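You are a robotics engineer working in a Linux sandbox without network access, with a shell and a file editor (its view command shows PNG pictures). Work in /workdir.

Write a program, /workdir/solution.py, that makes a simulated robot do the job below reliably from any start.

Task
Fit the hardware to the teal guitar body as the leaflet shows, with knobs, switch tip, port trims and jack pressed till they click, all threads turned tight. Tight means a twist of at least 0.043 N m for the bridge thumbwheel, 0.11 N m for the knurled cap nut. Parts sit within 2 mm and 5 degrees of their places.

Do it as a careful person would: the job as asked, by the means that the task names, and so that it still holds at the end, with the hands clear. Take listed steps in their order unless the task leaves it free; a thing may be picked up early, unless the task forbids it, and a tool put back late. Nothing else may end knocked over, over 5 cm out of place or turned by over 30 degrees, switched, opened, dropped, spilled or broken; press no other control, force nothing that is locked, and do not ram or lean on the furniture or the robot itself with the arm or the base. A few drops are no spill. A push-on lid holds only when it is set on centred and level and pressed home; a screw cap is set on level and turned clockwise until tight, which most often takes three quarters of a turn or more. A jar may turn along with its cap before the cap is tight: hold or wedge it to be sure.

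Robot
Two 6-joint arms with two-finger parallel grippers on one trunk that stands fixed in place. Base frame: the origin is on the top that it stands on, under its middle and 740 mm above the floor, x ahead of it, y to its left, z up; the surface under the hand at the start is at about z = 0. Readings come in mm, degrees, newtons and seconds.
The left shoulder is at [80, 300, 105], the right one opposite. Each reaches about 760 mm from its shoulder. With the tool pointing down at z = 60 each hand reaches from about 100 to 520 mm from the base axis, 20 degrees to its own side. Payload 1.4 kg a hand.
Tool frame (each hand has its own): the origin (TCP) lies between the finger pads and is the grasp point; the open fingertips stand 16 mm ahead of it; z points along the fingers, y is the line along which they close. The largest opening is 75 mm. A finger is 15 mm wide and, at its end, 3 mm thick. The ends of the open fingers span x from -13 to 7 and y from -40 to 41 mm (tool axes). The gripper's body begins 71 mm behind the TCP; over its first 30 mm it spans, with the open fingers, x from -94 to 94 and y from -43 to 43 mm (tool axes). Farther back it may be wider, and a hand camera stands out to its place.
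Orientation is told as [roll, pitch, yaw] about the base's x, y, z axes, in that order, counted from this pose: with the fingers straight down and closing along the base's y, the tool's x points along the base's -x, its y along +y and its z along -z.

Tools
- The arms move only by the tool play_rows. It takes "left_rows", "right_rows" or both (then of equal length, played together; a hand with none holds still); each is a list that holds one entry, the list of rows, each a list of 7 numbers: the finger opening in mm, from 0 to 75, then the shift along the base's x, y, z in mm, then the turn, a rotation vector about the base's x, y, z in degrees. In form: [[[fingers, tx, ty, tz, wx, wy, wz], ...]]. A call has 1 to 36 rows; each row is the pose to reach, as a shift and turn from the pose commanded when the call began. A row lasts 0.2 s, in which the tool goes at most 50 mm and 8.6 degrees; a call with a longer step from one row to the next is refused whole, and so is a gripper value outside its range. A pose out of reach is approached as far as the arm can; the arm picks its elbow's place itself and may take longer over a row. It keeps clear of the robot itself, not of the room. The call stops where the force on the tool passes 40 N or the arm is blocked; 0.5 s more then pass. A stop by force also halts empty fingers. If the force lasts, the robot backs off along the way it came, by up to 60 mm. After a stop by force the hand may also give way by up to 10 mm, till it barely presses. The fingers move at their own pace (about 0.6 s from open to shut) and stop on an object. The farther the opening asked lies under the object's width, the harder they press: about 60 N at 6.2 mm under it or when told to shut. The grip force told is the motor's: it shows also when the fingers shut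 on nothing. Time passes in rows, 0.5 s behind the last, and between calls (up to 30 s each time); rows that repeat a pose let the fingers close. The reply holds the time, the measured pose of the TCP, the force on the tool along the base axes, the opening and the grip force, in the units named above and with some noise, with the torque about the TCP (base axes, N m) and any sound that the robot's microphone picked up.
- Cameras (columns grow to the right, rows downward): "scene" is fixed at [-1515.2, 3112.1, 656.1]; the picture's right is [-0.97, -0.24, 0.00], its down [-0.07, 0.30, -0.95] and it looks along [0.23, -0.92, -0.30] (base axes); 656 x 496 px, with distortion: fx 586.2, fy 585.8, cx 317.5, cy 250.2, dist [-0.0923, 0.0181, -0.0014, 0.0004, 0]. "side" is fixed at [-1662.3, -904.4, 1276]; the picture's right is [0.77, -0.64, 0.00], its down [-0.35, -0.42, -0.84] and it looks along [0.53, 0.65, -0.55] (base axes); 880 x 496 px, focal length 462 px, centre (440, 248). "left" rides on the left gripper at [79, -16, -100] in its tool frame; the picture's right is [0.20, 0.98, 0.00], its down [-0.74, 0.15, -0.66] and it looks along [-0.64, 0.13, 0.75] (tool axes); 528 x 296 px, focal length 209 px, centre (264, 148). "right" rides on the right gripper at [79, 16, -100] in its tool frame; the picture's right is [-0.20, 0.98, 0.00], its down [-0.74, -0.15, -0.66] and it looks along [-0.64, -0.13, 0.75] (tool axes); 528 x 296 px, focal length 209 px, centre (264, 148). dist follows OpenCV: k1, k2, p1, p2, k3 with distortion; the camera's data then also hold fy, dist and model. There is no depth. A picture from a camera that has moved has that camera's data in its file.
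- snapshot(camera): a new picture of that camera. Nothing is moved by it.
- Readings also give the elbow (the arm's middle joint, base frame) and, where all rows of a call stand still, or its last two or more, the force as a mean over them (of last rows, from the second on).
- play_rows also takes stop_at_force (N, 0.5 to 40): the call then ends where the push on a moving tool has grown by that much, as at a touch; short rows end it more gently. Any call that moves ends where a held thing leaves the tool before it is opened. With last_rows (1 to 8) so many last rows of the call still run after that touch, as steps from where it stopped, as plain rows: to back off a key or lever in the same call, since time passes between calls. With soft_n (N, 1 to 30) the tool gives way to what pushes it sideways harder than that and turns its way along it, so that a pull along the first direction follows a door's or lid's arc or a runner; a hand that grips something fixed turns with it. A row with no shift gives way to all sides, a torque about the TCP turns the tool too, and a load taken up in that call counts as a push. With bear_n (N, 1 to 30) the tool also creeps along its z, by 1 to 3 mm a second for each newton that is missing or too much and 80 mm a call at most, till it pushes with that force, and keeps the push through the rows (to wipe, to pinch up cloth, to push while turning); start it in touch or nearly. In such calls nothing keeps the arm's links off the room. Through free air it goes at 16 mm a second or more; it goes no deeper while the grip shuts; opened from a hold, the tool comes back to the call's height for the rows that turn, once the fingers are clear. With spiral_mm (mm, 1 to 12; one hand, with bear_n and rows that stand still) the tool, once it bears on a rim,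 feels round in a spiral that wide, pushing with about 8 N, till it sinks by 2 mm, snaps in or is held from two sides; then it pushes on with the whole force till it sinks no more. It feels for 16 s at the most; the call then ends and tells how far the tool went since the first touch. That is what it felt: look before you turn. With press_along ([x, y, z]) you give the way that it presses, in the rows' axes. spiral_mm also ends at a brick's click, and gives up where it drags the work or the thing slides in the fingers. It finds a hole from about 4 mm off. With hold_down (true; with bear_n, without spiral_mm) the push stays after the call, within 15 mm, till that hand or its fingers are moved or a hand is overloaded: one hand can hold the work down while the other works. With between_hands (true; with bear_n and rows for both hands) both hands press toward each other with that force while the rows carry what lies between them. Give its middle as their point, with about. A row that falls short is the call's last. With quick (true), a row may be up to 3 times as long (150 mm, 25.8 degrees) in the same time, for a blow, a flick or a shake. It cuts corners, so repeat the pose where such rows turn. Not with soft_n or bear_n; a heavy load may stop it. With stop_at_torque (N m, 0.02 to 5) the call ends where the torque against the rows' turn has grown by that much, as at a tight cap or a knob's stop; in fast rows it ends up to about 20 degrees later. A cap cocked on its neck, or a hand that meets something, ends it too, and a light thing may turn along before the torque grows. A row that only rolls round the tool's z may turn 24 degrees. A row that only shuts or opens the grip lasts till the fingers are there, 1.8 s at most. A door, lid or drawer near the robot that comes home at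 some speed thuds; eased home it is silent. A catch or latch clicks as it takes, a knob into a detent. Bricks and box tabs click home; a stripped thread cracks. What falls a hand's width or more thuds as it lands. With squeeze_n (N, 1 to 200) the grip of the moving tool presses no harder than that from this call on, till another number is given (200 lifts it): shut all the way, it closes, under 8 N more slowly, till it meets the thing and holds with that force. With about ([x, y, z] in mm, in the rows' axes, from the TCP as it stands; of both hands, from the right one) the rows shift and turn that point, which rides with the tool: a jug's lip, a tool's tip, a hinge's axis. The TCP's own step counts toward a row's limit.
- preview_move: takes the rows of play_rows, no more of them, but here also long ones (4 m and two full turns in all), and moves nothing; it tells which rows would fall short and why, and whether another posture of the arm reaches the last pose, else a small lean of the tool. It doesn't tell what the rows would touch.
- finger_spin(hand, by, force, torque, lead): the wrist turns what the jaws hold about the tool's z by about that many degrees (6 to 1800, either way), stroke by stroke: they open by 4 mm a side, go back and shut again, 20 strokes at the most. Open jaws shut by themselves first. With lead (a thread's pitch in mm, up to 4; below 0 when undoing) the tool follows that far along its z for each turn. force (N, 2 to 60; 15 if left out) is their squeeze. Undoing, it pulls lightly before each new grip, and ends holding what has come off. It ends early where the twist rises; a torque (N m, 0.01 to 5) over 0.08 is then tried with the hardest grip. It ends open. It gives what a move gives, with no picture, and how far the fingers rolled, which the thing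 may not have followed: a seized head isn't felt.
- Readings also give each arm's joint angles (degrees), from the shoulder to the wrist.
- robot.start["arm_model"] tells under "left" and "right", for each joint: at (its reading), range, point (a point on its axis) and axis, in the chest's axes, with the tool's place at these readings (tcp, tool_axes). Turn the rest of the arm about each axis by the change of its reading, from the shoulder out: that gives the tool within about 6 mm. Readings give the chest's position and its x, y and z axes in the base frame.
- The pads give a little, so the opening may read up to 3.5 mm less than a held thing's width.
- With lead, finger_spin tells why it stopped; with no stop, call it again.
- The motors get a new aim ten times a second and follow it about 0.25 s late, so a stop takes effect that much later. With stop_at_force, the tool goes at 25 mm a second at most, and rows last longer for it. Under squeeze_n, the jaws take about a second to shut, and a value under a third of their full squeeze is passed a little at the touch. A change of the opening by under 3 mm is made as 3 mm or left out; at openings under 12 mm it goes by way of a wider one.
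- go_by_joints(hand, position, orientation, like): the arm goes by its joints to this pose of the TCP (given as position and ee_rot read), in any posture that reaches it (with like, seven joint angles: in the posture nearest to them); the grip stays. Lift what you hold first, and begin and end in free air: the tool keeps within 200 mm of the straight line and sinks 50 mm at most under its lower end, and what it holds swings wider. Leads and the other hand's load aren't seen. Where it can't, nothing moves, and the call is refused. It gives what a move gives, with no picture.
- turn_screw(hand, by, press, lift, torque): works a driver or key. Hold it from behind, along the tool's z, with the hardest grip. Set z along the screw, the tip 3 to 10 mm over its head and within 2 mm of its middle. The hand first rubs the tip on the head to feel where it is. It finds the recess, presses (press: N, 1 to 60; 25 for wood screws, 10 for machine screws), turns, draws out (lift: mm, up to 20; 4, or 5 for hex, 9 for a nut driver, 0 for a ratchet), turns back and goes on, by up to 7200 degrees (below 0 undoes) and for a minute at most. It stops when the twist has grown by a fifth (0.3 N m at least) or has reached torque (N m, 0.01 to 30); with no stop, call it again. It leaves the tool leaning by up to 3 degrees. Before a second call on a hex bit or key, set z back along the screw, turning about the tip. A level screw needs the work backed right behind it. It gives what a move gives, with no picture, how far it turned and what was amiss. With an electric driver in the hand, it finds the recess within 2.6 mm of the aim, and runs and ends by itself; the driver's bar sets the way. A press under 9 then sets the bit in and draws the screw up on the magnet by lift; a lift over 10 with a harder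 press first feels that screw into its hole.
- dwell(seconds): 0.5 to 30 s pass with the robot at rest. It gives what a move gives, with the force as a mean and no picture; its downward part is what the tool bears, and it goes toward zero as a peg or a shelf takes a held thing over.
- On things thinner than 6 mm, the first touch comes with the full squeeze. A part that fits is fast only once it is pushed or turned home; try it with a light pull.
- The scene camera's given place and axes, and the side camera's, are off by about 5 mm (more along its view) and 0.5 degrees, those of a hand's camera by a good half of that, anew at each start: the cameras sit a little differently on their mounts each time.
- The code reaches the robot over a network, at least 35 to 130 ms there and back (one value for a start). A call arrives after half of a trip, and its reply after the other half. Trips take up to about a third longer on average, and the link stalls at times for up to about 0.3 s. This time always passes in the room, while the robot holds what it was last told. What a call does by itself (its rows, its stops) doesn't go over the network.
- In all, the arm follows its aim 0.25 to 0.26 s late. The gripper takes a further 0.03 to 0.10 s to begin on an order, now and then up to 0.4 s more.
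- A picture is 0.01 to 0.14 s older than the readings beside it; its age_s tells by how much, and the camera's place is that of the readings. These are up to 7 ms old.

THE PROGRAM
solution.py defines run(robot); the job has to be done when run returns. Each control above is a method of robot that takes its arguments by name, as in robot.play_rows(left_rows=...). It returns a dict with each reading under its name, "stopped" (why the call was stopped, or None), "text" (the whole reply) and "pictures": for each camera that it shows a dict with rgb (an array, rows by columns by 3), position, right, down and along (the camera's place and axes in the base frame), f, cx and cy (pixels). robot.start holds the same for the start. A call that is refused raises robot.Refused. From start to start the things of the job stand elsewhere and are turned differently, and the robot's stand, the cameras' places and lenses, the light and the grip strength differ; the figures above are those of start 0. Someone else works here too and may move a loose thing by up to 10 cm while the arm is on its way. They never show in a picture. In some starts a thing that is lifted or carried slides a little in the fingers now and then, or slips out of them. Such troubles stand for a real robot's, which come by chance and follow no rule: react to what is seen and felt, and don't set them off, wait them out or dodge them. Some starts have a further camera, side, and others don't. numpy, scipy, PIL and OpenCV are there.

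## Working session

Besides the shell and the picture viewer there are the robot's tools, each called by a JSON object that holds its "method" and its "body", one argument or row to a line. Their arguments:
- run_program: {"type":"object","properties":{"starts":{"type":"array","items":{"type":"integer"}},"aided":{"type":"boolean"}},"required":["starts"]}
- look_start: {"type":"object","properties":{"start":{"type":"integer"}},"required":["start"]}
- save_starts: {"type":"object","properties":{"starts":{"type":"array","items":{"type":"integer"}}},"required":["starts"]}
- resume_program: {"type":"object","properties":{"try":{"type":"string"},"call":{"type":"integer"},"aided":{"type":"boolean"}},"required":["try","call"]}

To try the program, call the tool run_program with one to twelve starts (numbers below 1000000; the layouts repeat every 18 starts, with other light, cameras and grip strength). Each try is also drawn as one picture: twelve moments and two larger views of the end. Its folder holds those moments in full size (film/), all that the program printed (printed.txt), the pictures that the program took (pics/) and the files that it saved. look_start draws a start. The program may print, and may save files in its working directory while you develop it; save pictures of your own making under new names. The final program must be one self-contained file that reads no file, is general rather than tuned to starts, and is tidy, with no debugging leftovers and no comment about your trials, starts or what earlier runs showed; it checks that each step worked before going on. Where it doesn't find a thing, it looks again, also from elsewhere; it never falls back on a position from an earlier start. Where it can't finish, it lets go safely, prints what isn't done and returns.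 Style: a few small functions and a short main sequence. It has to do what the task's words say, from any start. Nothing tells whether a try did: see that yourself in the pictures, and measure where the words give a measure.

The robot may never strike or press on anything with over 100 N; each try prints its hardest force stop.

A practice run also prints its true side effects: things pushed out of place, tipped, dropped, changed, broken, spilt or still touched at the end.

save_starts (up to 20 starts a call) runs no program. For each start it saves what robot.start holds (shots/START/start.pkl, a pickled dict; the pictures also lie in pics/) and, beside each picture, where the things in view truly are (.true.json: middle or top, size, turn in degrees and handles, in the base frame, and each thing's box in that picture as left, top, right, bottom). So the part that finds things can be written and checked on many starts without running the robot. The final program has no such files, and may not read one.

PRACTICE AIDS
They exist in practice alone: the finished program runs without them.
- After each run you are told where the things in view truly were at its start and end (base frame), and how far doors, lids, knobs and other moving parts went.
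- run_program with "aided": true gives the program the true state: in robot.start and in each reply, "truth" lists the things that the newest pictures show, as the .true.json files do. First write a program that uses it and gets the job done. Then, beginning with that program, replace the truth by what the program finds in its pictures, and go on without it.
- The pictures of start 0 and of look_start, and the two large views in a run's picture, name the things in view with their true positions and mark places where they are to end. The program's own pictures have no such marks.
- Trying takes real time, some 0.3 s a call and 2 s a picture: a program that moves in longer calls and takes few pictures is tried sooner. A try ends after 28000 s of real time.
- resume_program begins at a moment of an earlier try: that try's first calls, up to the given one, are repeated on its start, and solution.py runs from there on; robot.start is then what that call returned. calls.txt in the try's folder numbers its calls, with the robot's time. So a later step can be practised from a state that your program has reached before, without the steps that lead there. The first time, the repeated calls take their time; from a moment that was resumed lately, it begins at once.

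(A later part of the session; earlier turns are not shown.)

```bash
cd /workdir; ls; wc -l src/*.py; cat src/p1_geo.py src/p2_shapes.py
```

```text
build.py
dev
pics
runs
shots
solution.py
src
src_v2
start0
tmp
  134 src/p1_geo.py
  176 src/p2_shapes.py
  239 src/p3_vision.py
  141 src/p4_gauge.py
  272 src/p5_scene.py
  239 src/p6_arm.py
  149 src/p7_cell.py
  136 src/p8a_plan.py
  357 src/p8b_skills.py
   25 src/p9_main.py
 1868 total
"""Fits the hardware to the teal guitar body, in the order of the leaflet.

Lengths are in mm, angles in degrees, poses are 4 x 4 matrices. The world frame is the base frame.
Only the hand cameras are used.
"""
import copy
from dataclasses import dataclass, field

import cv2
import numpy as np
from numpy.linalg import inv
from scipy.linalg import block_diag
from scipy.spatial.transform import Rotation


class Trouble(Exception):
    """A step did not work."""


# ------------------------------------------------------------------------------------ poses

def pose(shift=(0, 0, 0), turn=(0, 0, 0)):
    """The pose of a shift and a rotation vector."""
    T = np.eye(4)
    T[:3, :3] = cv2.Rodrigues(np.radians(np.asarray(turn, float)))[0]
    T[:3, 3] = shift
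    return T


def flat(x=0, y=0, z=0, yaw=0):
    return pose((x, y, z), (0, 0, yaw))


def twist(T):
    """Shift and rotation vector of a pose."""
    return np.concatenate([T[..., :3, 3], Rotation.from_matrix(T[..., :3, :3]).as_rotvec(degrees=True)], -1)


def adjoint(T):
    """The matrix that takes small twists from a pose's own axes to those that it is given in."""
    A = np.zeros(T.shape[:-2] + (6, 6))
    A[..., :3, :3] = A[..., 3:, 3:] = T[..., :3, :3]
    A[..., :3, 3:] = np.radians(np.cross(T[..., :3, 3:], T[..., :3, :3], axis=-2))
    return A


def carry(T, points):
    """Points moved by a pose, or by each of a row of poses."""
    return np.asarray(points, float) @ T[..., :3, :3].swapaxes(-1, -2) + (T[:, None] if T.ndim > 2 else T)[..., :3, 3]


def step_to(A, B):
    """Shift and turn from pose A to pose B, in the axes that both are given in."""
    return np.r_[B[:3, 3] - A[:3, 3], twist(B @ inv(A))[3:]]


def stepped(T, step):
    out = pose(turn=step[3:]) @ T
    out[:3, 3] = T[:3, 3] + step[:3]
    return out


def yaw_of(T):
    return np.degrees(np.arctan2(T[1, 0], T[0, 0]))


def tilt_of(T):
    return np.degrees(np.arccos(np.clip(T[..., 2, 2], -1, 1)))


def norm(v):
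    return np.linalg.norm(v, axis=-1)


def ramp(value, zero, one):
    return np.clip((value - zero) / (one - zero), 0, 1)


def raised_to(points, z):
    return np.concatenate([points, np.full(points.shape[:-1] + (1,), z)], -1)


def grid(*axes):
    return np.stack(np.meshgrid(*axes, indexing='ij'), -1).reshape(-1, len(axes))


# ------------------------------------------------------------------------------------ kinematics

DOWN = pose(turn=(0, 180, 0))
SHOULDERS = {'left': flat(60, 300, 105), 'right': flat(60, -300, 105)}
LOWEST = np.array([-148, -88, 22, -88, -88, -118])
HIGHEST = np.array([148, 118, 175, 88, 88, 118])
LINKS = ((0, 0, 0), (20, 0, 0), (0, 0, 264), (245, 0, 60), (0, 0, -74), (0, 0, 0))
AXES = np.eye(3)[[2, 1, 1, 1, 0, 2]]
UPRIGHT = np.array([0, 0, 90, 90, 0, 0])
WRIST_TO_TOOL = flat(-44, 0, -166.3) @ DOWN


def chain(joints):
    """Poses of the six links and of the tool, seen from the shoulder, for rows of joint angles."""
    angles = np.radians(np.atleast_2d(joints) - UPRIGHT)
    frames, T = [], np.eye(4)
    for link, axis, angle in zip(LINKS, AXES, angles.T[:, :, None, None]):
        cross = np.cross(np.eye(3), axis)
        joint = np.tile(pose(link), (len(angle), 1, 1))
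        joint[:, :3, :3] += np.sin(angle) * cross + (1 - np.cos(angle)) * cross @ cross
        T = T @ joint
        frames.append(T)
    return frames + [T @ WRIST_TO_TOOL]


def solve_joints(tools):
    """Joint angles for tool poses seen from the shoulder; where the arm is too short, it is stretched."""
    x, y, z, _ = np.moveaxis(tools @ inv(WRIST_TO_TOOL), (-2, -1), (0, 1))
    swing = np.arctan2(y[3], x[3])
    x, y = x * np.cos(swing) + y * np.sin(swing), y * np.cos(swing) - x * np.sin(swing)
    pitch = np.arctan2(x[2], z[2])
    out, up = x[3] + 74 * np.sin(pitch) - 20, z[3] + 74 * np.cos(pitch)
    upper, fore = 264, np.hypot(245, 60)
    bend = np.arccos(np.clip((out ** 2 + up ** 2 - upper ** 2 - fore ** 2) / (2 * upper * fore), -1, 1))
    shoulder = np.arctan2(out, up) - np.arctan2(fore * np.sin(bend), upper + fore * np.cos(bend))
    elbow = bend + np.arctan2(60, 245)
    return np.degrees(np.stack([swing, shoulder, elbow, pitch + np.pi - shoulder - elbow,
                                -np.arcsin(np.clip(y[2], -1, 1)), np.arctan2(y[0], y[1])], -1))


def room_in(joints):
    """How far the joints are from their nearest limit."""
    return np.minimum(joints - LOWEST, HIGHEST - joints).min(-1)


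def aimed(place, heading, tilt, bank=0):
    """The tool at a place, leaning by tilt toward heading, where its camera then looks too."""
    return flat(*place, heading) @ pose(turn=(0, -tilt, 0)) @ pose(turn=(bank, 0, 0)) @ DOWN


# ------------------------------------------------------------------------------------ shapes

# An edge's tone: how its inside differs from its outside in log brightness, redness and blueness,
# on the bench and on the teal lacquer.
ANY, LIGHT, DARK, GOLD, WARM, COOL = range(6)
TONES = np.array([[(0, 0, 0), (1, -0.5, 0.5), (-1, -1, 1), (0, 0.3, -0.7), (0, 0.7, 0), (0.3, -1, 1)],
                  [(0, 0, 0), (0.6, 0.7, 0), (-0.6, 0.7, 0), (0, 0.5, -0.5), (0, 0.7, 0), (0.2, 0.8, 0)]])
GLARE = np.array([0.3, -0.6, 0])


@dataclass
class Piece:
    """A convex solid or a flat mark. Its outline in a picture is an edge, unless tone is None."""
    points: np.ndarray
    tone: int
    solid: bool = True


def block(x, y, half_x, half_y, corner, profile, tone):
    """A box with round corners; profile lists heights, or (height, inset) pairs."""
    rings, arc = [], np.linspace(0, 90, 4 if corner < 4 else 8)
    angles = np.radians(np.concatenate([arc + 90 * k for k in range(4)]))
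    signs = np.repeat([(1, 1), (-1, 1), (-1, -1), (1, -1)], len(arc), axis=0)
    for level in profile:
        z, inset = level if isinstance(level, tuple) else (level, 0)
        ring = ((x, y) + signs * (half_x - corner, half_y - corner)
                + (corner - inset) * np.c_[np.cos(angles), np.sin(angles)])
        rings.append(np.c_[ring, np.full(len(ring), z)])
    return Piece(np.vstack(rings), tone, len(profile) > 1)


def drum(x, y, radius, profile, tone):
    return block(x, y, radius, radius, radius, profile, tone)


def shiny(piece):
    """A solid whose sides mirror what is around it, so that only its top face makes an edge."""
    return [Piece(piece.points[piece.points[:, 2] == piece.points[:, 2].max()], piece.tone, False), Piece(piece.points, None)]


def poles(tone):
    return [drum(x, y, 2.4, [22.2], tone) for x, y in grid([-9.5, 9.5], range(-25, 26, 10))]


def trim(radius):
    return [drum(0, 0, radius, [(12, 1.2), 13.3, 13.9, (15, 1)], GOLD), drum(0, 0, radius - 3.2, [(0, 1), 1.5, 12], GOLD),
            drum(0, 0, radius - 5.8, [15], DARK)]


def sunk(shape, level):
    """What shows of a shape that is sunk into a surface at this height."""
    return [Piece(np.maximum(piece.points, (-999, -999, level)), piece.tone, piece.solid)
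            for piece in shape if piece.points[:, 2].max() > level]


@dataclass
class Grip:
    """Where the fingertips go on a part at rest, and how wide it is there; heading 0 closes along y."""
    point: tuple
    heading: float
    width: float
    cost: float = 0


@dataclass(eq=False)
class Kind:
    """A sort of thing. It looks the same in so many turns about its z axis."""
    name: str
    shape: list
    turns: int
    grips: list = field(default_factory=list)

    def __post_init__(self):
        self.points = np.vstack([piece.points for piece in self.shape])
        self.height, self.radius = self.points[:, 2].max(), norm(self.points[:, :2]).max()


ROUND = 24
BODY_TOP = 38
CAVITIES = [(0, 0), (0, -84)]
SLOT, JACK_HOLE = (-95.1, 48), (-137.1, 63)
LARGE_PORT, SMALL_PORTS = (108.1, 26), [(116.1, 65.1), (93.1, -18)]
POSTS, STUDS = [(37, 45), (-37, 45)], [(42, 100), (-42, 100)]
SHAFTS, LEVER = [(0, y) for y in (63.4, 32.4, 1.4, -29.6)], (0, -63.5)
OUTLINE = np.array([(129, -182), (110, -195), (-31, -183), (-98, -137), (-151, 6), (-160, 47), (-160, 74),
                    (-153, 103), (-138, 130), (-116, 151), (-92, 163), (-56, 171), (38, 172), (114, 154),
                    (140, 138), (157, 119), (172, 85), (173, 45), (135, -167)])

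BODY = Kind('guitar body', [
    *[block(*at, 35.7, 20, 3, [0], WARM) for at in CAVITIES], block(*SLOT, 12.8, 75.6, 5, [0], WARM),
    *[drum(*at, 12.3, [0], WARM) for at in SMALL_PORTS], drum(*LARGE_PORT, 16.3, [0], WARM),
    drum(*JACK_HOLE, 7.6, [0], ANY),
    *[drum(*at, 6.1, [0, 2.2], WARM) for at in POSTS], *[drum(*at, 2.1, [2.2, 20], None) for at in POSTS],
    *[drum(*at, 7.1, [0, 3.3], WARM) for at in STUDS], *[drum(*at, 3, [3.3, 20], None) for at in STUDS],
    Piece(np.array([(*at, z) for at in OUTLINE for z in (-BODY_TOP, -0.1)]), None)], 1)
BOARD = Kind('peg board', [block(0, 0, 20, 125, 1, [0, 14], GOLD), drum(0, 100, 7.5, [14], DARK)], 1)
PICKUP_GRIPS = [Grip((0, 0, 14), 90, 38), Grip((0, 0, 14), 0, 70, 60)]
BLACK = Kind('black pickup', [block(0, 0, 19, 34.8, 6, [2, 22], DARK), block(0, 0, 19, 35, 1, [0, 2], None), *poles(LIGHT)],
             2, PICKUP_GRIPS)
SILVER = Kind('silver pickup', [*shiny(block(0, 0, 19.1, 35, 4.3, [0, 22], LIGHT)), *poles(DARK)], 2, PICKUP_GRIPS)
RING = Kind('pickup ring', [block(0, 0, 23, 45.5, 3.3, [7.8], LIGHT), block(0, 0, 19.55, 35.35, 2, [7.8], DARK),
                            *[block(x, 0, 1.7, 43, 1, [0, 7.8], None) for x in (21.3, -21.3)],
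                            *[block(0, y, 22, 5.1, 1, [0, 7.8], None) for y in (40.4, -40.4)]], 2, [Grip((0, 0, 2), 90, 46)])
TAILPIECE = Kind('tailpiece', [*shiny(block(0, 0, 9, 51, 9, [0, 8], COOL)), block(0, 0, 7.5, 30.5, 1.5, [8, 10.5, (12, 1.4)], None),
                               *[drum(0, y, 3.3, [8], DARK) for y in (42, -42)]], 2, [Grip((0, 0, 2), 90, 18)])
BRIDGE = Kind('bridge', [*shiny(block(0, 0, 6.5, 43.5, 6.5, [0, 8], GOLD)), block(0, 0, 3, 29, 1, [8, 12], None),
                         *[drum(0, y, 2.2, [8], DARK) for y in (37, -37)]], 2, [Grip((0, 0, 2), 90, 13)])
PANEL = Kind('control panel', [
    *shiny(block(0, 0, 17.5, 88, 17.5, [18, 20], COOL)), block(0, 0, 11.8, 74.6, 5, [0, 18], None),
    *[drum(*at, 2.9, [22.5, 33.5, (34.7, 1.2)], GOLD) for at in SHAFTS], *[drum(*at, 5.7, [20, 22.5], DARK) for at in SHAFTS],
    drum(*LEVER, 7.8, [20, 23], DARK), drum(*LEVER, 4.5, [23, 26], ANY), drum(*LEVER, 1.7, [26, 37], None)], 1,
    [Grip((*SHAFTS[2], 24), heading, 6) for heading in range(0, 360, 30)])
KNOB = Kind('knob', [drum(0, 0, 9.45, [0, 14.4, (17, 1.2), (17.8, 2.4)], DARK)], ROUND, [Grip((0, 0, 6), 0, 19)])
NUT = Kind('cap nut', [drum(0, 0, 8, [0, 11.5, (13.6, 1)], ANY), drum(0, 0, 7, [13.6], ANY)], ROUND, [Grip((0, 0, 4), 0, 16)])
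WHEEL = Kind('thumbwheel', [drum(0, 0, 8.8, [0, 5.5], GOLD), drum(0, 0, 2.7, [5.5], DARK), drum(0, 0, 8.8, [5.5], GOLD)], ROUND,
             [Grip((0, 0, 1), 0, 18)])
TIP = Kind('switch tip', [drum(0, 0, 4.9, [(0, 0.7), 9.3, 12.9, (15.7, 1.2), (16.5, 2.4)], GOLD)], ROUND,
           [Grip((0, 0, 4), 0, 10)])
JACK = Kind('jack', [drum(0, 0, 7.3, [(0, 0.8), 1.5, 21], ANY), drum(0, 0, 11, [21, 23.5], ANY),
                     drum(0, 0, 7.5, [23.5, 29.5], ANY), drum(0, 0, 2.9, [29.5], DARK)], ROUND, [Grip((0, 0, 18), 0, 22)])
LARGE_TRIM = Kind('large port trim', trim(19.5), ROUND, [Grip((0, 0, 9), 0, 39)])
SMALL_TRIM = Kind('small port trim', trim(15.5), ROUND, [Grip((0, 0, 9), 0, 31)])
PEGS = [(kind, flat(0, y, 20)) for kind, y in zip((WHEEL, WHEEL, NUT, NUT, TIP), range(-100, 100, 40))]
COLOURS = {BOARD: (0.45, 0.24, -0.38), BLACK: (-0.42, 0.04, -0.04), SILVER: (0.35, 0.06, -0.07), RING: (0.2, 0.15, -0.2),
           TAILPIECE: (0.33, 0.05, -0.08), BRIDGE: (0.34, 0.17, -0.5), PANEL: (0.33, 0.04, -0.07), KNOB: (-0.6, 0.11, -0.08),
           NUT: (0.15, 0.1, -0.1), WHEEL: (0.4, 0.2, -0.5), TIP: (0.2, 0.43, -0.75), JACK: (0.1, 0.09, -0.09),
           LARGE_TRIM: (0, 0.15, -0.38), SMALL_TRIM: (0, 0.15, -0.38)}
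STOCK = {BOARD: 1, BLACK: 1, SILVER: 1, RING: 2, TAILPIECE: 1, BRIDGE: 1, PANEL: 1, KNOB: 4, JACK: 1,
         LARGE_TRIM: 1, SMALL_TRIM: 2}


@dataclass(eq=False)
class Rest:
    """A way in which a kind of thing lies on the bench, with the grips that it then offers."""
    kind: Kind
    pose: np.ndarray
    turns: int
    grips: list


UPRIGHTS = {kind: Rest(kind, np.eye(4), kind.turns, kind.grips) for kind in (*STOCK, NUT, WHEEL, TIP)}
LYING_JACK = Rest(JACK, flat(z=9.7) @ pose(turn=(0, 80.5, 0)) @ flat(z=-15), 1,
                  [Grip((7.2, 0, 5.5), heading, 22) for heading in (0, 180)])
RESTS = [*UPRIGHTS.values(), LYING_JACK]

# A finger in sections across z; each has its corners on the camera's side and on the far side.
FINGER = np.array([[(5.9, 0, 14.3), (5.9, 3, 14.3), (-6.3, 0, 14.3), (-6.3, 3, 14.3)],
                   [(5.8, 0, -11.2), (5.8, 7.3, -11.2), (-27.4, 0.6, -11.2), (-27.4, 7.3, -11.2)],
                   [(5.8, 3.1, -55), (5.8, 25.5, -55), (-69.6, 3.9, -55), (-69.6, 15, -55)]])
FINGERTIP = 16


def hand_shape(gap):
    """The fingers and the palm, as the hand's camera sees them."""
    finger, root = FINGER + (0, gap / 2, 0), grid([-70, 8], gap / 2 + np.array([3, 29]), [-53, -75])
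    return [*[Piece(np.vstack(finger[k:k + 2]) * (1, side, 1), DARK) for side in (1, -1) for k in (0, 1)],
            *[Piece(root * (1, side, 1), None) for side in (1, -1)], Piece(grid([-94, -3], [-62, 62], [-85, -61]), None)]


def finger_points(gap):
    """Points all over the fingers."""
    points = []
    for z in (FINGERTIP, 12, 7, 1, -6, -15, -27, -41, -55):
        near, far = np.transpose([np.interp(-z, -FINGER[:, 0, 2], c) for c in FINGER.reshape(3, 12).T]).reshape(2, 2, 3)
        points.append(np.linspace(near, far, 6).reshape(-1, 3) * (1, 1, 0) + (0, gap / 2, z))
    return np.vstack([np.vstack(points) * (1, side, 1) for side in (1, -1)])


def palm_points(side):
    """Points all over the gripper's body and its camera, which sits to one side."""
    across = side + np.linspace(-22, 22, 4)
    return np.vstack([grid(np.linspace(-94, 10, 7), np.linspace(-45, 45, 7), [-65, -100]),
                      grid([30, 55], across, [-100]), grid([80, 98], across, [-86]), grid([113], across, [-103, -125]),
                      grid([-80, -44, -8], [-35, 0, 35], [-130, -165, -200])])
```

```bash
cd /workdir; cat src/p3_vision.py src/p4_gauge.py
```

```text
# ------------------------------------------------------------------------------------ pictures

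BENCH_HUE, TEAL_HUE = np.array([0.22, -0.19]), np.array([-0.48, -0.04])


def log_colour(rgb):
    """Log brightness, redness and blueness."""
    red, green, blue = np.moveaxis(np.log(np.maximum(rgb, 0) + 6), -1, 0)
    return np.stack([(red + green) / 2, red - green, blue - green], -1)


def sample(image, pixels):
    pixels = (pixels - 0.5).astype(np.float32)
    return cv2.remap(image, pixels[..., 0], pixels[..., 1], cv2.INTER_LINEAR, borderMode=cv2.BORDER_REPLICATE)


def hull_of(pixels):
    return cv2.convexHull(pixels.astype(np.float32))[:, 0]


def within(polygon, pixels, margin):
    """Which pixels lie within margin of a convex polygon."""
    sides = np.roll(polygon, -1, 0) - polygon
    out = np.c_[sides[:, 1], -sides[:, 0]] / np.maximum(norm(sides), 1e-9)[:, None]
    return (pixels @ out.T - (polygon * out).sum(1) < margin).all(1)


def paint(image, pixels, value, margin=0):
    """Fills the convex hull of pixels, and a margin around it."""
    hull = ((hull_of(pixels.clip(-9000, 9000)) - 0.5) * 8).astype(np.int32)
    cv2.fillConvexPoly(image, hull, value, shift=3)
    if margin:
        cv2.polylines(image, [hull], True, value, 2 * margin - 1, shift=3)


def clearness(inside, outside, tones):
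    """From 0 to 1: how well a step in log colour passes for an edge of a tone."""
    contrast = inside - outside
    signed = (contrast * TONES[(outside[..., 1] < -0.2).astype(int), tones]).sum(-1)
    signed = np.where(tones == ANY, 0.7 * norm(contrast * (1, 1.5, 1.2)), signed)
    signed = np.where(tones == GOLD, np.maximum(signed, contrast @ GLARE), signed)
    return np.tanh(np.maximum(signed - 0.02, 0) / 0.14)


class View:
    """A picture with its camera's pose in the world; hidden marks the pixels to leave out.

    Its methods take models: lists of (shape, pose) pairs, the upper ones first.
    """

    def __init__(self, picture, camera):
        self.camera = camera
        self.f, self.centre = picture['f'], np.array([picture['cx'], picture['cy']])
        rgb = picture['rgb']
        if picture.get('dist') is not None:
            lens, even = (np.array([[self.f, 0, picture['cx']], [0, fy, picture['cy']], [0, 0, 1]])
                          for fy in (picture.get('fy', self.f), self.f))
            rgb = cv2.undistort(rgb, lens, np.array(picture['dist'], float), None, even)
        self.rgb = cv2.GaussianBlur(rgb.astype(np.float32), (0, 0), 0.5)
        self.size = np.array(rgb.shape[1::-1])
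        self.hidden = np.zeros(rgb.shape[:2], np.uint8)
        self.colour, self.cast = log_colour(self.rgb), np.zeros(3)

    def balance(self, cast):
        """Takes out exposure and colour cast, by the bench top and the guitar's lacquer; gives the cast."""
        pixels = grid(np.arange(4, self.size[0], 6), np.arange(4, self.size[1], 6))
        ground = self.on_level(pixels, 20)[:, :2]
        near = (norm(ground - self.camera[:2, 3]) < 400) & (ground[:, 0] > 0) & (ground[:, 0] < 580)
        colours = self.at(self.colour, pixels[near & self.shows(pixels)])
        off = np.vstack([colours - (0, *BENCH_HUE), colours - (0, *TEAL_HUE)])
        for width in (0.2, 0.14, 0.1, 0.07):
            alike = off[norm(off[:, 1:] - cast[1:]) < width]
            if len(alike) > 60:
                cast = np.median(alike, 0)
        self.colour, self.cast = self.colour - np.float32(cast), cast
        return cast

    def project(self, points):
        local = carry(inv(self.camera), points)
        return self.centre + self.f * local[..., :2] / np.maximum(local[..., 2:], 5)

    def depth(self, points):
        return carry(inv(self.camera), points)[..., 2]

    def on_level(self, pixels, z):
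        """The points at height z that pixels show."""
        rays = raised_to((pixels - self.centre) / self.f, 1) @ self.camera[:3, :3].T
        return self.camera[:3, 3] + rays * (z - self.camera[2, 3]) / np.minimum(rays[..., 2:], -1e-3)

    def at(self, image, pixels):
        column, row = np.moveaxis(np.clip(pixels, 0, self.size - 1).astype(int), -1, 0)
        return image[row, column]

    def shows(self, pixels, border=3):
        return ((pixels > border) & (pixels < self.size - border)).all(-1) & (self.at(self.hidden, pixels) == 0)

    def shadow(self, model, margin):
        """The pixels that the solids of a model cover."""
        mask = np.zeros_like(self.hidden)
        for shape, T in model:
            for points in (carry(T, piece.points) for piece in shape if piece.solid):
                if self.depth(points).max() > 5:
                    paint(mask, self.project(points), 1, margin)
        return mask

    def behind(self, model, margin=2):
        """A copy of this view that leaves out what a model covers."""
        other = copy.copy(self)
        other.hidden = self.hidden | self.shadow(model, margin)
        return other

    def bare(self):
        """The pixels that show the bench top: those that look like the bench around them."""
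        colour = cv2.GaussianBlur(self.colour, (0, 0), 0.6)
        off = colour - np.float32((0, *BENCH_HUE))
        bare = (norm(off[..., 1:]) < 0.09) & (off[..., 0] < 0.3) & (off[..., 0] > -1) & (self.hidden == 0)
        for width in (61, 41, 25):
            weight = cv2.erode(bare.astype(np.float32), None)[..., None] + 1e-4
            around = cv2.blur(off * weight, (width, width)) / cv2.blur(weight, (width, width))[..., None]
            around *= cv2.blur(weight, (width, width))[..., None] > 0.02
            odd = off - around
            bare = ((norm(odd[..., 1:] * (1, 0.8)) < 0.075) & (odd[..., 0] < 0.2) & (odd[..., 0] > -0.4)
                    & (norm(off[..., 1:]) < 0.16) & (self.hidden == 0))
        return bare

    def teal(self):
        return norm(self.colour[..., 1:] - TEAL_HUE) < 0.25

    def edges(self, model, spacing=1.6):
        """Points along the visible edges of a model: places, pixels, outward normals and tones."""
        found, nearer = [np.zeros((0, 8))], []
        for shape, T in model:
            eye = carry(inv(T), self.camera[:3, 3])
            for piece in sorted(shape, key=lambda p: (abs(eye[2] - p.points[:, 2].mean()), p.solid)):
                points = carry(T, piece.points)
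                if not (piece.solid or eye[2] > piece.points[0, 2]) or self.depth(points).min() < 10:
                    continue
                pixels = self.project(points)
                order = cv2.convexHull(pixels.astype(np.float32), returnPoints=False).ravel()
                box = pixels.min(0), pixels.max(0)
                if len(order) < 3 or (box[0] > self.size).any() or (box[1] < 0).any():
                    continue
                if piece.tone is not None:
                    rows = self.along(points[order], pixels[order], spacing, piece.tone)
                    for hull, least, most in nearer:
                        if (least < box[1]).all() and (most > box[0]).all():
                            rows = rows[~within(hull, rows[:, 3:5], 1.0)]
                    found.append(rows)
                if piece.solid:
                    nearer.append((pixels[order], *box))
        rows = np.vstack(found)
        rows = rows[self.shows(rows[:, 3:5])]
        return rows[:, :3], rows[:, 3:5], rows[:, 5:7], rows[:, 7].astype(int)

    def along(self, points, pixels, spacing, tone):
        sides = np.roll(pixels, -1, 0) - pixels
        ends = np.r_[0, np.cumsum(norm(sides))]
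        at = np.linspace(0, ends[-1], int(np.clip(ends[-1] / spacing, 4, 300)), endpoint=False)
        side = np.searchsorted(ends, at, 'right').clip(1, len(sides)) - 1
        length = np.maximum(norm(sides)[side], 1e-9)[:, None]
        places = points[side] + (np.roll(points, -1, 0) - points)[side] * (at - ends[side])[:, None] / length
        return np.c_[places, self.project(places), sides[side, ::-1] * (1, -1) / length, np.full(len(at), tone)]

    def nearest_edges(self, pixels, normals, tones, reach):
        """For each edge point, how far along its normal the picture's edge lies, and how clear it is."""
        steps = np.arange(-reach - 2, reach + 2.1, 0.5)
        line = pixels[:, None] + steps[:, None] * normals[:, None]
        aside = 0.6 * normals[:, None, ::-1] * (1, -1)
        profile = (sample(self.rgb, line + aside) + sample(self.rgb, line - aside)) / 2
        slope = norm(profile[:, 5:-3] - profile[:, 3:-5])
        colour = log_colour(profile) - self.cast
        clear = clearness(colour[:, 2:-6], colour[:, 6:-2], tones[:, None])[:, 1:-1]
        before, peak, after = slope[:, :-2], slope[:, 1:-1], slope[:, 2:]
        score = clear * (peak >= np.maximum(before, after)) * np.exp(-0.5 * (steps[5:-5] / reach) ** 2)
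        best = np.arange(len(pixels)), score.argmax(1)
        between = 0.25 * (before - after)[best] / np.minimum((before - 2 * peak + after)[best], -1e-6)
        return steps[5:-5][best[1]] + between.clip(-0.3, 0.3), clear[best] * (score[best] > 0)


def moved(move, model):
    return [(shape, move @ T) for shape, T in model]


@dataclass
class Match:
    """move brings a model to where a picture shows it; support is the share of its edges found.

    certainty is the inverse covariance of the camera's pose against the model, in the camera's axes.
    """
    move: np.ndarray
    support: float = 0.0
    count: int = 0
    certainty: np.ndarray = None


def fit(view, model, frame, spread, reaches=(4, 2.5, 1.5, 1.5), start=np.eye(4)):
    """Fits a model to a picture by its edges, beginning with the move start.

    spread tells how far it may lie off, as shifts along and turns about the axes of frame.
    """
    state, prior = np.r_[twist(inv(frame) @ start @ frame), 0], np.diag(1 / np.r_[spread, 0.15] ** 2)
    for reach in reaches:
        now = frame @ pose(state[:3], state[3:6])
        places, pixels, normals, tones = view.edges(moved(now @ inv(frame), model))
        if len(places) < 8:
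            return Match(np.eye(4))
        offsets, clear = view.nearest_edges(pixels, normals, tones, reach)
        local = carry(inv(view.camera), places)
        pull = np.c_[normals, -(normals * local[:, :2]).sum(1) / local[:, 2]] * view.f / local[:, 2:]
        pull = pull @ view.camera[:3, :3].T
        slopes = np.c_[pull @ frame[:3, :3], np.radians(np.cross(places - now[:3, 3], pull) @ frame[:3, :3]),
                       np.ones(len(pull))]
        change = np.zeros(7)
        for width in (reach / 2, reach / 3, reach / 4, reach / 4):
            misses = offsets - state[6] - slopes @ change
            weights = 3 * clear / (1 + (misses / width) ** 2) ** 2
            hold = slopes.T @ (slopes * weights[:, None])
            change += np.linalg.solve(hold + prior, slopes.T @ (weights * misses) - prior @ (state + change))
        state += change
    certainty = hold[:6, :6] - np.outer(hold[6, :6], hold[6, :6]) / (hold[6, 6] + prior[6, 6])
    lever = adjoint(inv(pose(now[:3, 3] - frame[:3, 3]) @ frame) @ view.camera)
    return Match(frame @ pose(state[:3], state[3:6]) @ inv(frame), np.mean(clear * (abs(misses) < 0.8)), len(places),
                 lever.T @ certainty @ lever)


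def slide(view, model, pivot, reach):
    """Slides a model over the picture by up to reach pixels; gives the level move that fits best."""
    _, pixels, normals, tones = view.edges(model, spacing=2.5)
    if len(pixels) < 8:
        return np.eye(4)
    pick = slice(None, None, len(pixels) // 120 + 1)
    shifts = grid(*[np.linspace(-reach, reach, min(2 * reach + 1, 31))] * 2)
    at, out = pixels[pick] + shifts[:, None], 1.1 * normals[pick]
    clear = clearness(sample(view.colour, at - out), sample(view.colour, at + out), tones[pick])
    scores = (clear * view.shows(at)).mean(1) * (1 - 0.1 * (norm(shifts) / reach) ** 2)
    pixel = np.median(pixels, 0)
    return pose(view.on_level(pixel + shifts[scores.argmax()], pivot[2]) - view.on_level(pixel, pivot[2]))


# ------------------------------------------------------------------------------------ calibration

def gravity_torques(joints):
    """Roughly what the arm's own weight puts on each joint, in N m."""
    frames = chain(joints)
    torques = np.zeros((len(frames[0]), 6))
    for link, mass, centre in ((2, 1.5, (140, 0, 50)), (3, 0.9, (0, 0, -50)), (5, 0.7, (-10, 0, -85))):
        place = frames[link][:, :3] @ np.r_[centre, 1]
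        for joint in range(link + 1):
            moment = np.cross(place - frames[joint][:, :3, 3], (0, 0, -0.00981 * mass))
            torques[:, joint] += (moment * (frames[joint][:, :3, :3] @ AXES[joint])).sum(1)
    return torques


def bend_causes(joints, ways):
    """What a joint's error goes with: nothing, its load, the load's sign, its last way and its angle."""
    load, angle = gravity_torques(joints), np.radians(joints - (0, 20, 90, 50, 0, 0))
    return np.stack(np.broadcast_arrays(1, load, np.tanh(load / 0.2), ways, np.sin(angle), np.cos(angle) - 1), 1)


class Gauge:
    """Tells where an arm's tool and camera truly are at given joint readings.

    Six rows of its state weigh the causes of the joints' errors; the last two hold the errors of
    the shoulder's and of the camera's pose.
    """
    USUAL = np.array([[0] * 6, [0, 0.03, 0.07, 0.05, 0, 0], [0, 0.1, 0, 0.1, 0.15, 0],
                      [-0.07, -0.02, 0, 0, -0.04, -0.04], [0] * 6, [0] * 6, [0, 0, 0, 0, -0.4, 0], [0] * 6])
    SPREAD = np.array([[1, 1.5, 2, 3, 2.5, 3.5], [0.01, 0.04, 0.07, 0.1, 0.4, 0.4], [0.01, 0.1, 0.05, 0.12, 0.15, 0.3],
                       [0.04, 0.03, 0.02, 0.02, 0.05, 0.04], [0.3] * 6, [0.3] * 6,
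                       [12, 12, 8, 0.3, 0.4, 0.3], [2, 2, 5, 0.3, 0.3, 0.3]])
    NOISE = np.diag(np.repeat([0.3, 0.08], 3) ** 2)

    def __init__(self, shoulder, mount):
        self.shoulder, self.given_mount = shoulder, mount
        self.state, self.doubt = self.USUAL.copy(), np.diag(self.SPREAD.ravel() ** 2)
        self.sightings, self.finger_sightings = [], []

    @property
    def base(self):
        return self.shoulder @ pose(*self.state[6].reshape(2, 3))

    @property
    def mount(self):
        return self.given_mount @ pose(*self.state[7].reshape(2, 3))

    def bends(self, joints, ways):
        return (bend_causes(joints, ways) * self.state[:6]).sum(1)

    def frames(self, joints, ways=0):
        return self.base @ np.array(chain(joints + self.bends(joints, ways)))

    def joints_for(self, tools, ways=0):
        """The readings at which the tool truly has these poses."""
        true = np.atleast_2d(solve_joints(inv(self.base) @ tools))
        return true - self.bends(true - self.bends(true - self.state[0], ways), ways)

    def cameras(self, joints, ways):
        """The camera's poses at rows of readings, and how they move with the state."""
        frames = self.frames(joints, ways)
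        cameras = frames[-1] @ self.mount
        swings = np.einsum('jnab,jb->naj', adjoint(inv(cameras) @ frames[:6])[..., 3:], AXES)
        bends = swings[:, :, None] * bend_causes(joints, ways)[:, None]
        return cameras, np.concatenate([bends.reshape(-1, 6, 36), adjoint(inv(cameras) @ self.base),
                                        np.tile(np.eye(6), (len(cameras), 1, 1))], 2)

    def camera_doubt(self, joints):
        """How far the camera may be from where it is reckoned, as a distance and an angle."""
        slopes = self.cameras(joints, 0)[1]
        squares = ((slopes @ self.doubt) * slopes).sum(-1) + np.diag(self.NOISE)
        return np.sqrt(squares.reshape(-1, 2, 3).max(-1)).T.squeeze()

    def weight(self, match):
        """The square root of a match's certainty, less what the arm cannot repeat."""
        weight = match.certainty @ inv(np.eye(6) + self.NOISE @ match.certainty)
        values, vectors = np.linalg.eigh((weight + weight.T) / 2)
        return (vectors * np.sqrt(values.clip(0))).T

    def equations(self, sightings):
        """For each sighting: its place, its misses, and their slopes by the gauge and the place."""
        if not sightings:
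            return []
        places, *rest = zip(*sightings)
        joints, ways, seen, weights = map(np.array, rest)
        cameras, slopes = self.cameras(joints, ways)
        poses = np.array([place.pose for place in places])
        slopes = np.concatenate([slopes, -adjoint(inv(cameras) @ poses)[..., [0, 1, 2, 5]]], 2)
        return list(zip(places, np.einsum('nab,nb->na', weights, twist(inv(poses @ seen) @ cameras)), weights @ slopes))

    def surprise(self, sighting):
        """How far a sighting is from what was expected, in standard deviations."""
        place, misses, slopes = self.equations([sighting])[0]
        spread = slopes @ block_diag(self.doubt, place.doubt) @ slopes.T + np.eye(6)
        return np.sqrt(misses @ np.linalg.solve(spread, misses))


class Place:
    """The level pose of something that lies still; pictures refine its position and yaw.

    merit tells how sure it is what lies there.
    """
    SPREAD = np.array([40, 40, 0.15, 20])

    def __init__(self, level):
        self.first, self.state, self.doubt = level, np.zeros(4), np.diag(self.SPREAD ** 2)
        self.merit = 0.5

    @property
    def pose(self):
        return self.first @ flat(*self.state)


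def adjust(gauges, rounds=2):
    """Fits the gauges and the places to all sightings. Their doubts are reckoned from the first place."""
    places = list(dict.fromkeys(sighting[0] for gauge in gauges for sighting in gauge.sightings))
    parts = [*gauges, *places]
    columns = dict(zip(parts, np.split(np.arange(48 * len(gauges) + 4 * len(places)),
                                       np.cumsum([part.state.size for part in parts]))))
    prior = np.concatenate([part.SPREAD.ravel() for part in parts]) ** -2
    for _ in range(rounds):
        state = np.concatenate([(gauge.state - gauge.USUAL).ravel() for gauge in gauges] + [p.state for p in places])
        hold, pull = np.diag(prior), prior * state
        for gauge in gauges:
            equations = [(columns[gauge][42:], weight @ twist(inv(mount) @ gauge.mount), weight)
                         for mount, weight in gauge.finger_sightings]
            equations += [(np.r_[columns[gauge], columns[place]], misses, slopes)
                          for place, misses, slopes in gauge.equations(gauge.sightings)]
            for own, misses, slopes in equations:
                trust = 1 / (1 + misses @ misses / 12)
                hold[np.ix_(own, own)] += trust * slopes.T @ slopes
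                pull[own] += trust * slopes.T @ misses
        change = np.linalg.solve(hold, pull)
        for part, own in columns.items():
            part.state = part.state - change[own].reshape(part.state.shape)
    for place in places[:1]:
        hold[columns[place], columns[place]] += 100
    doubt = inv(hold)
    for part, own in columns.items():
        part.doubt = doubt[np.ix_(own, own)]
```

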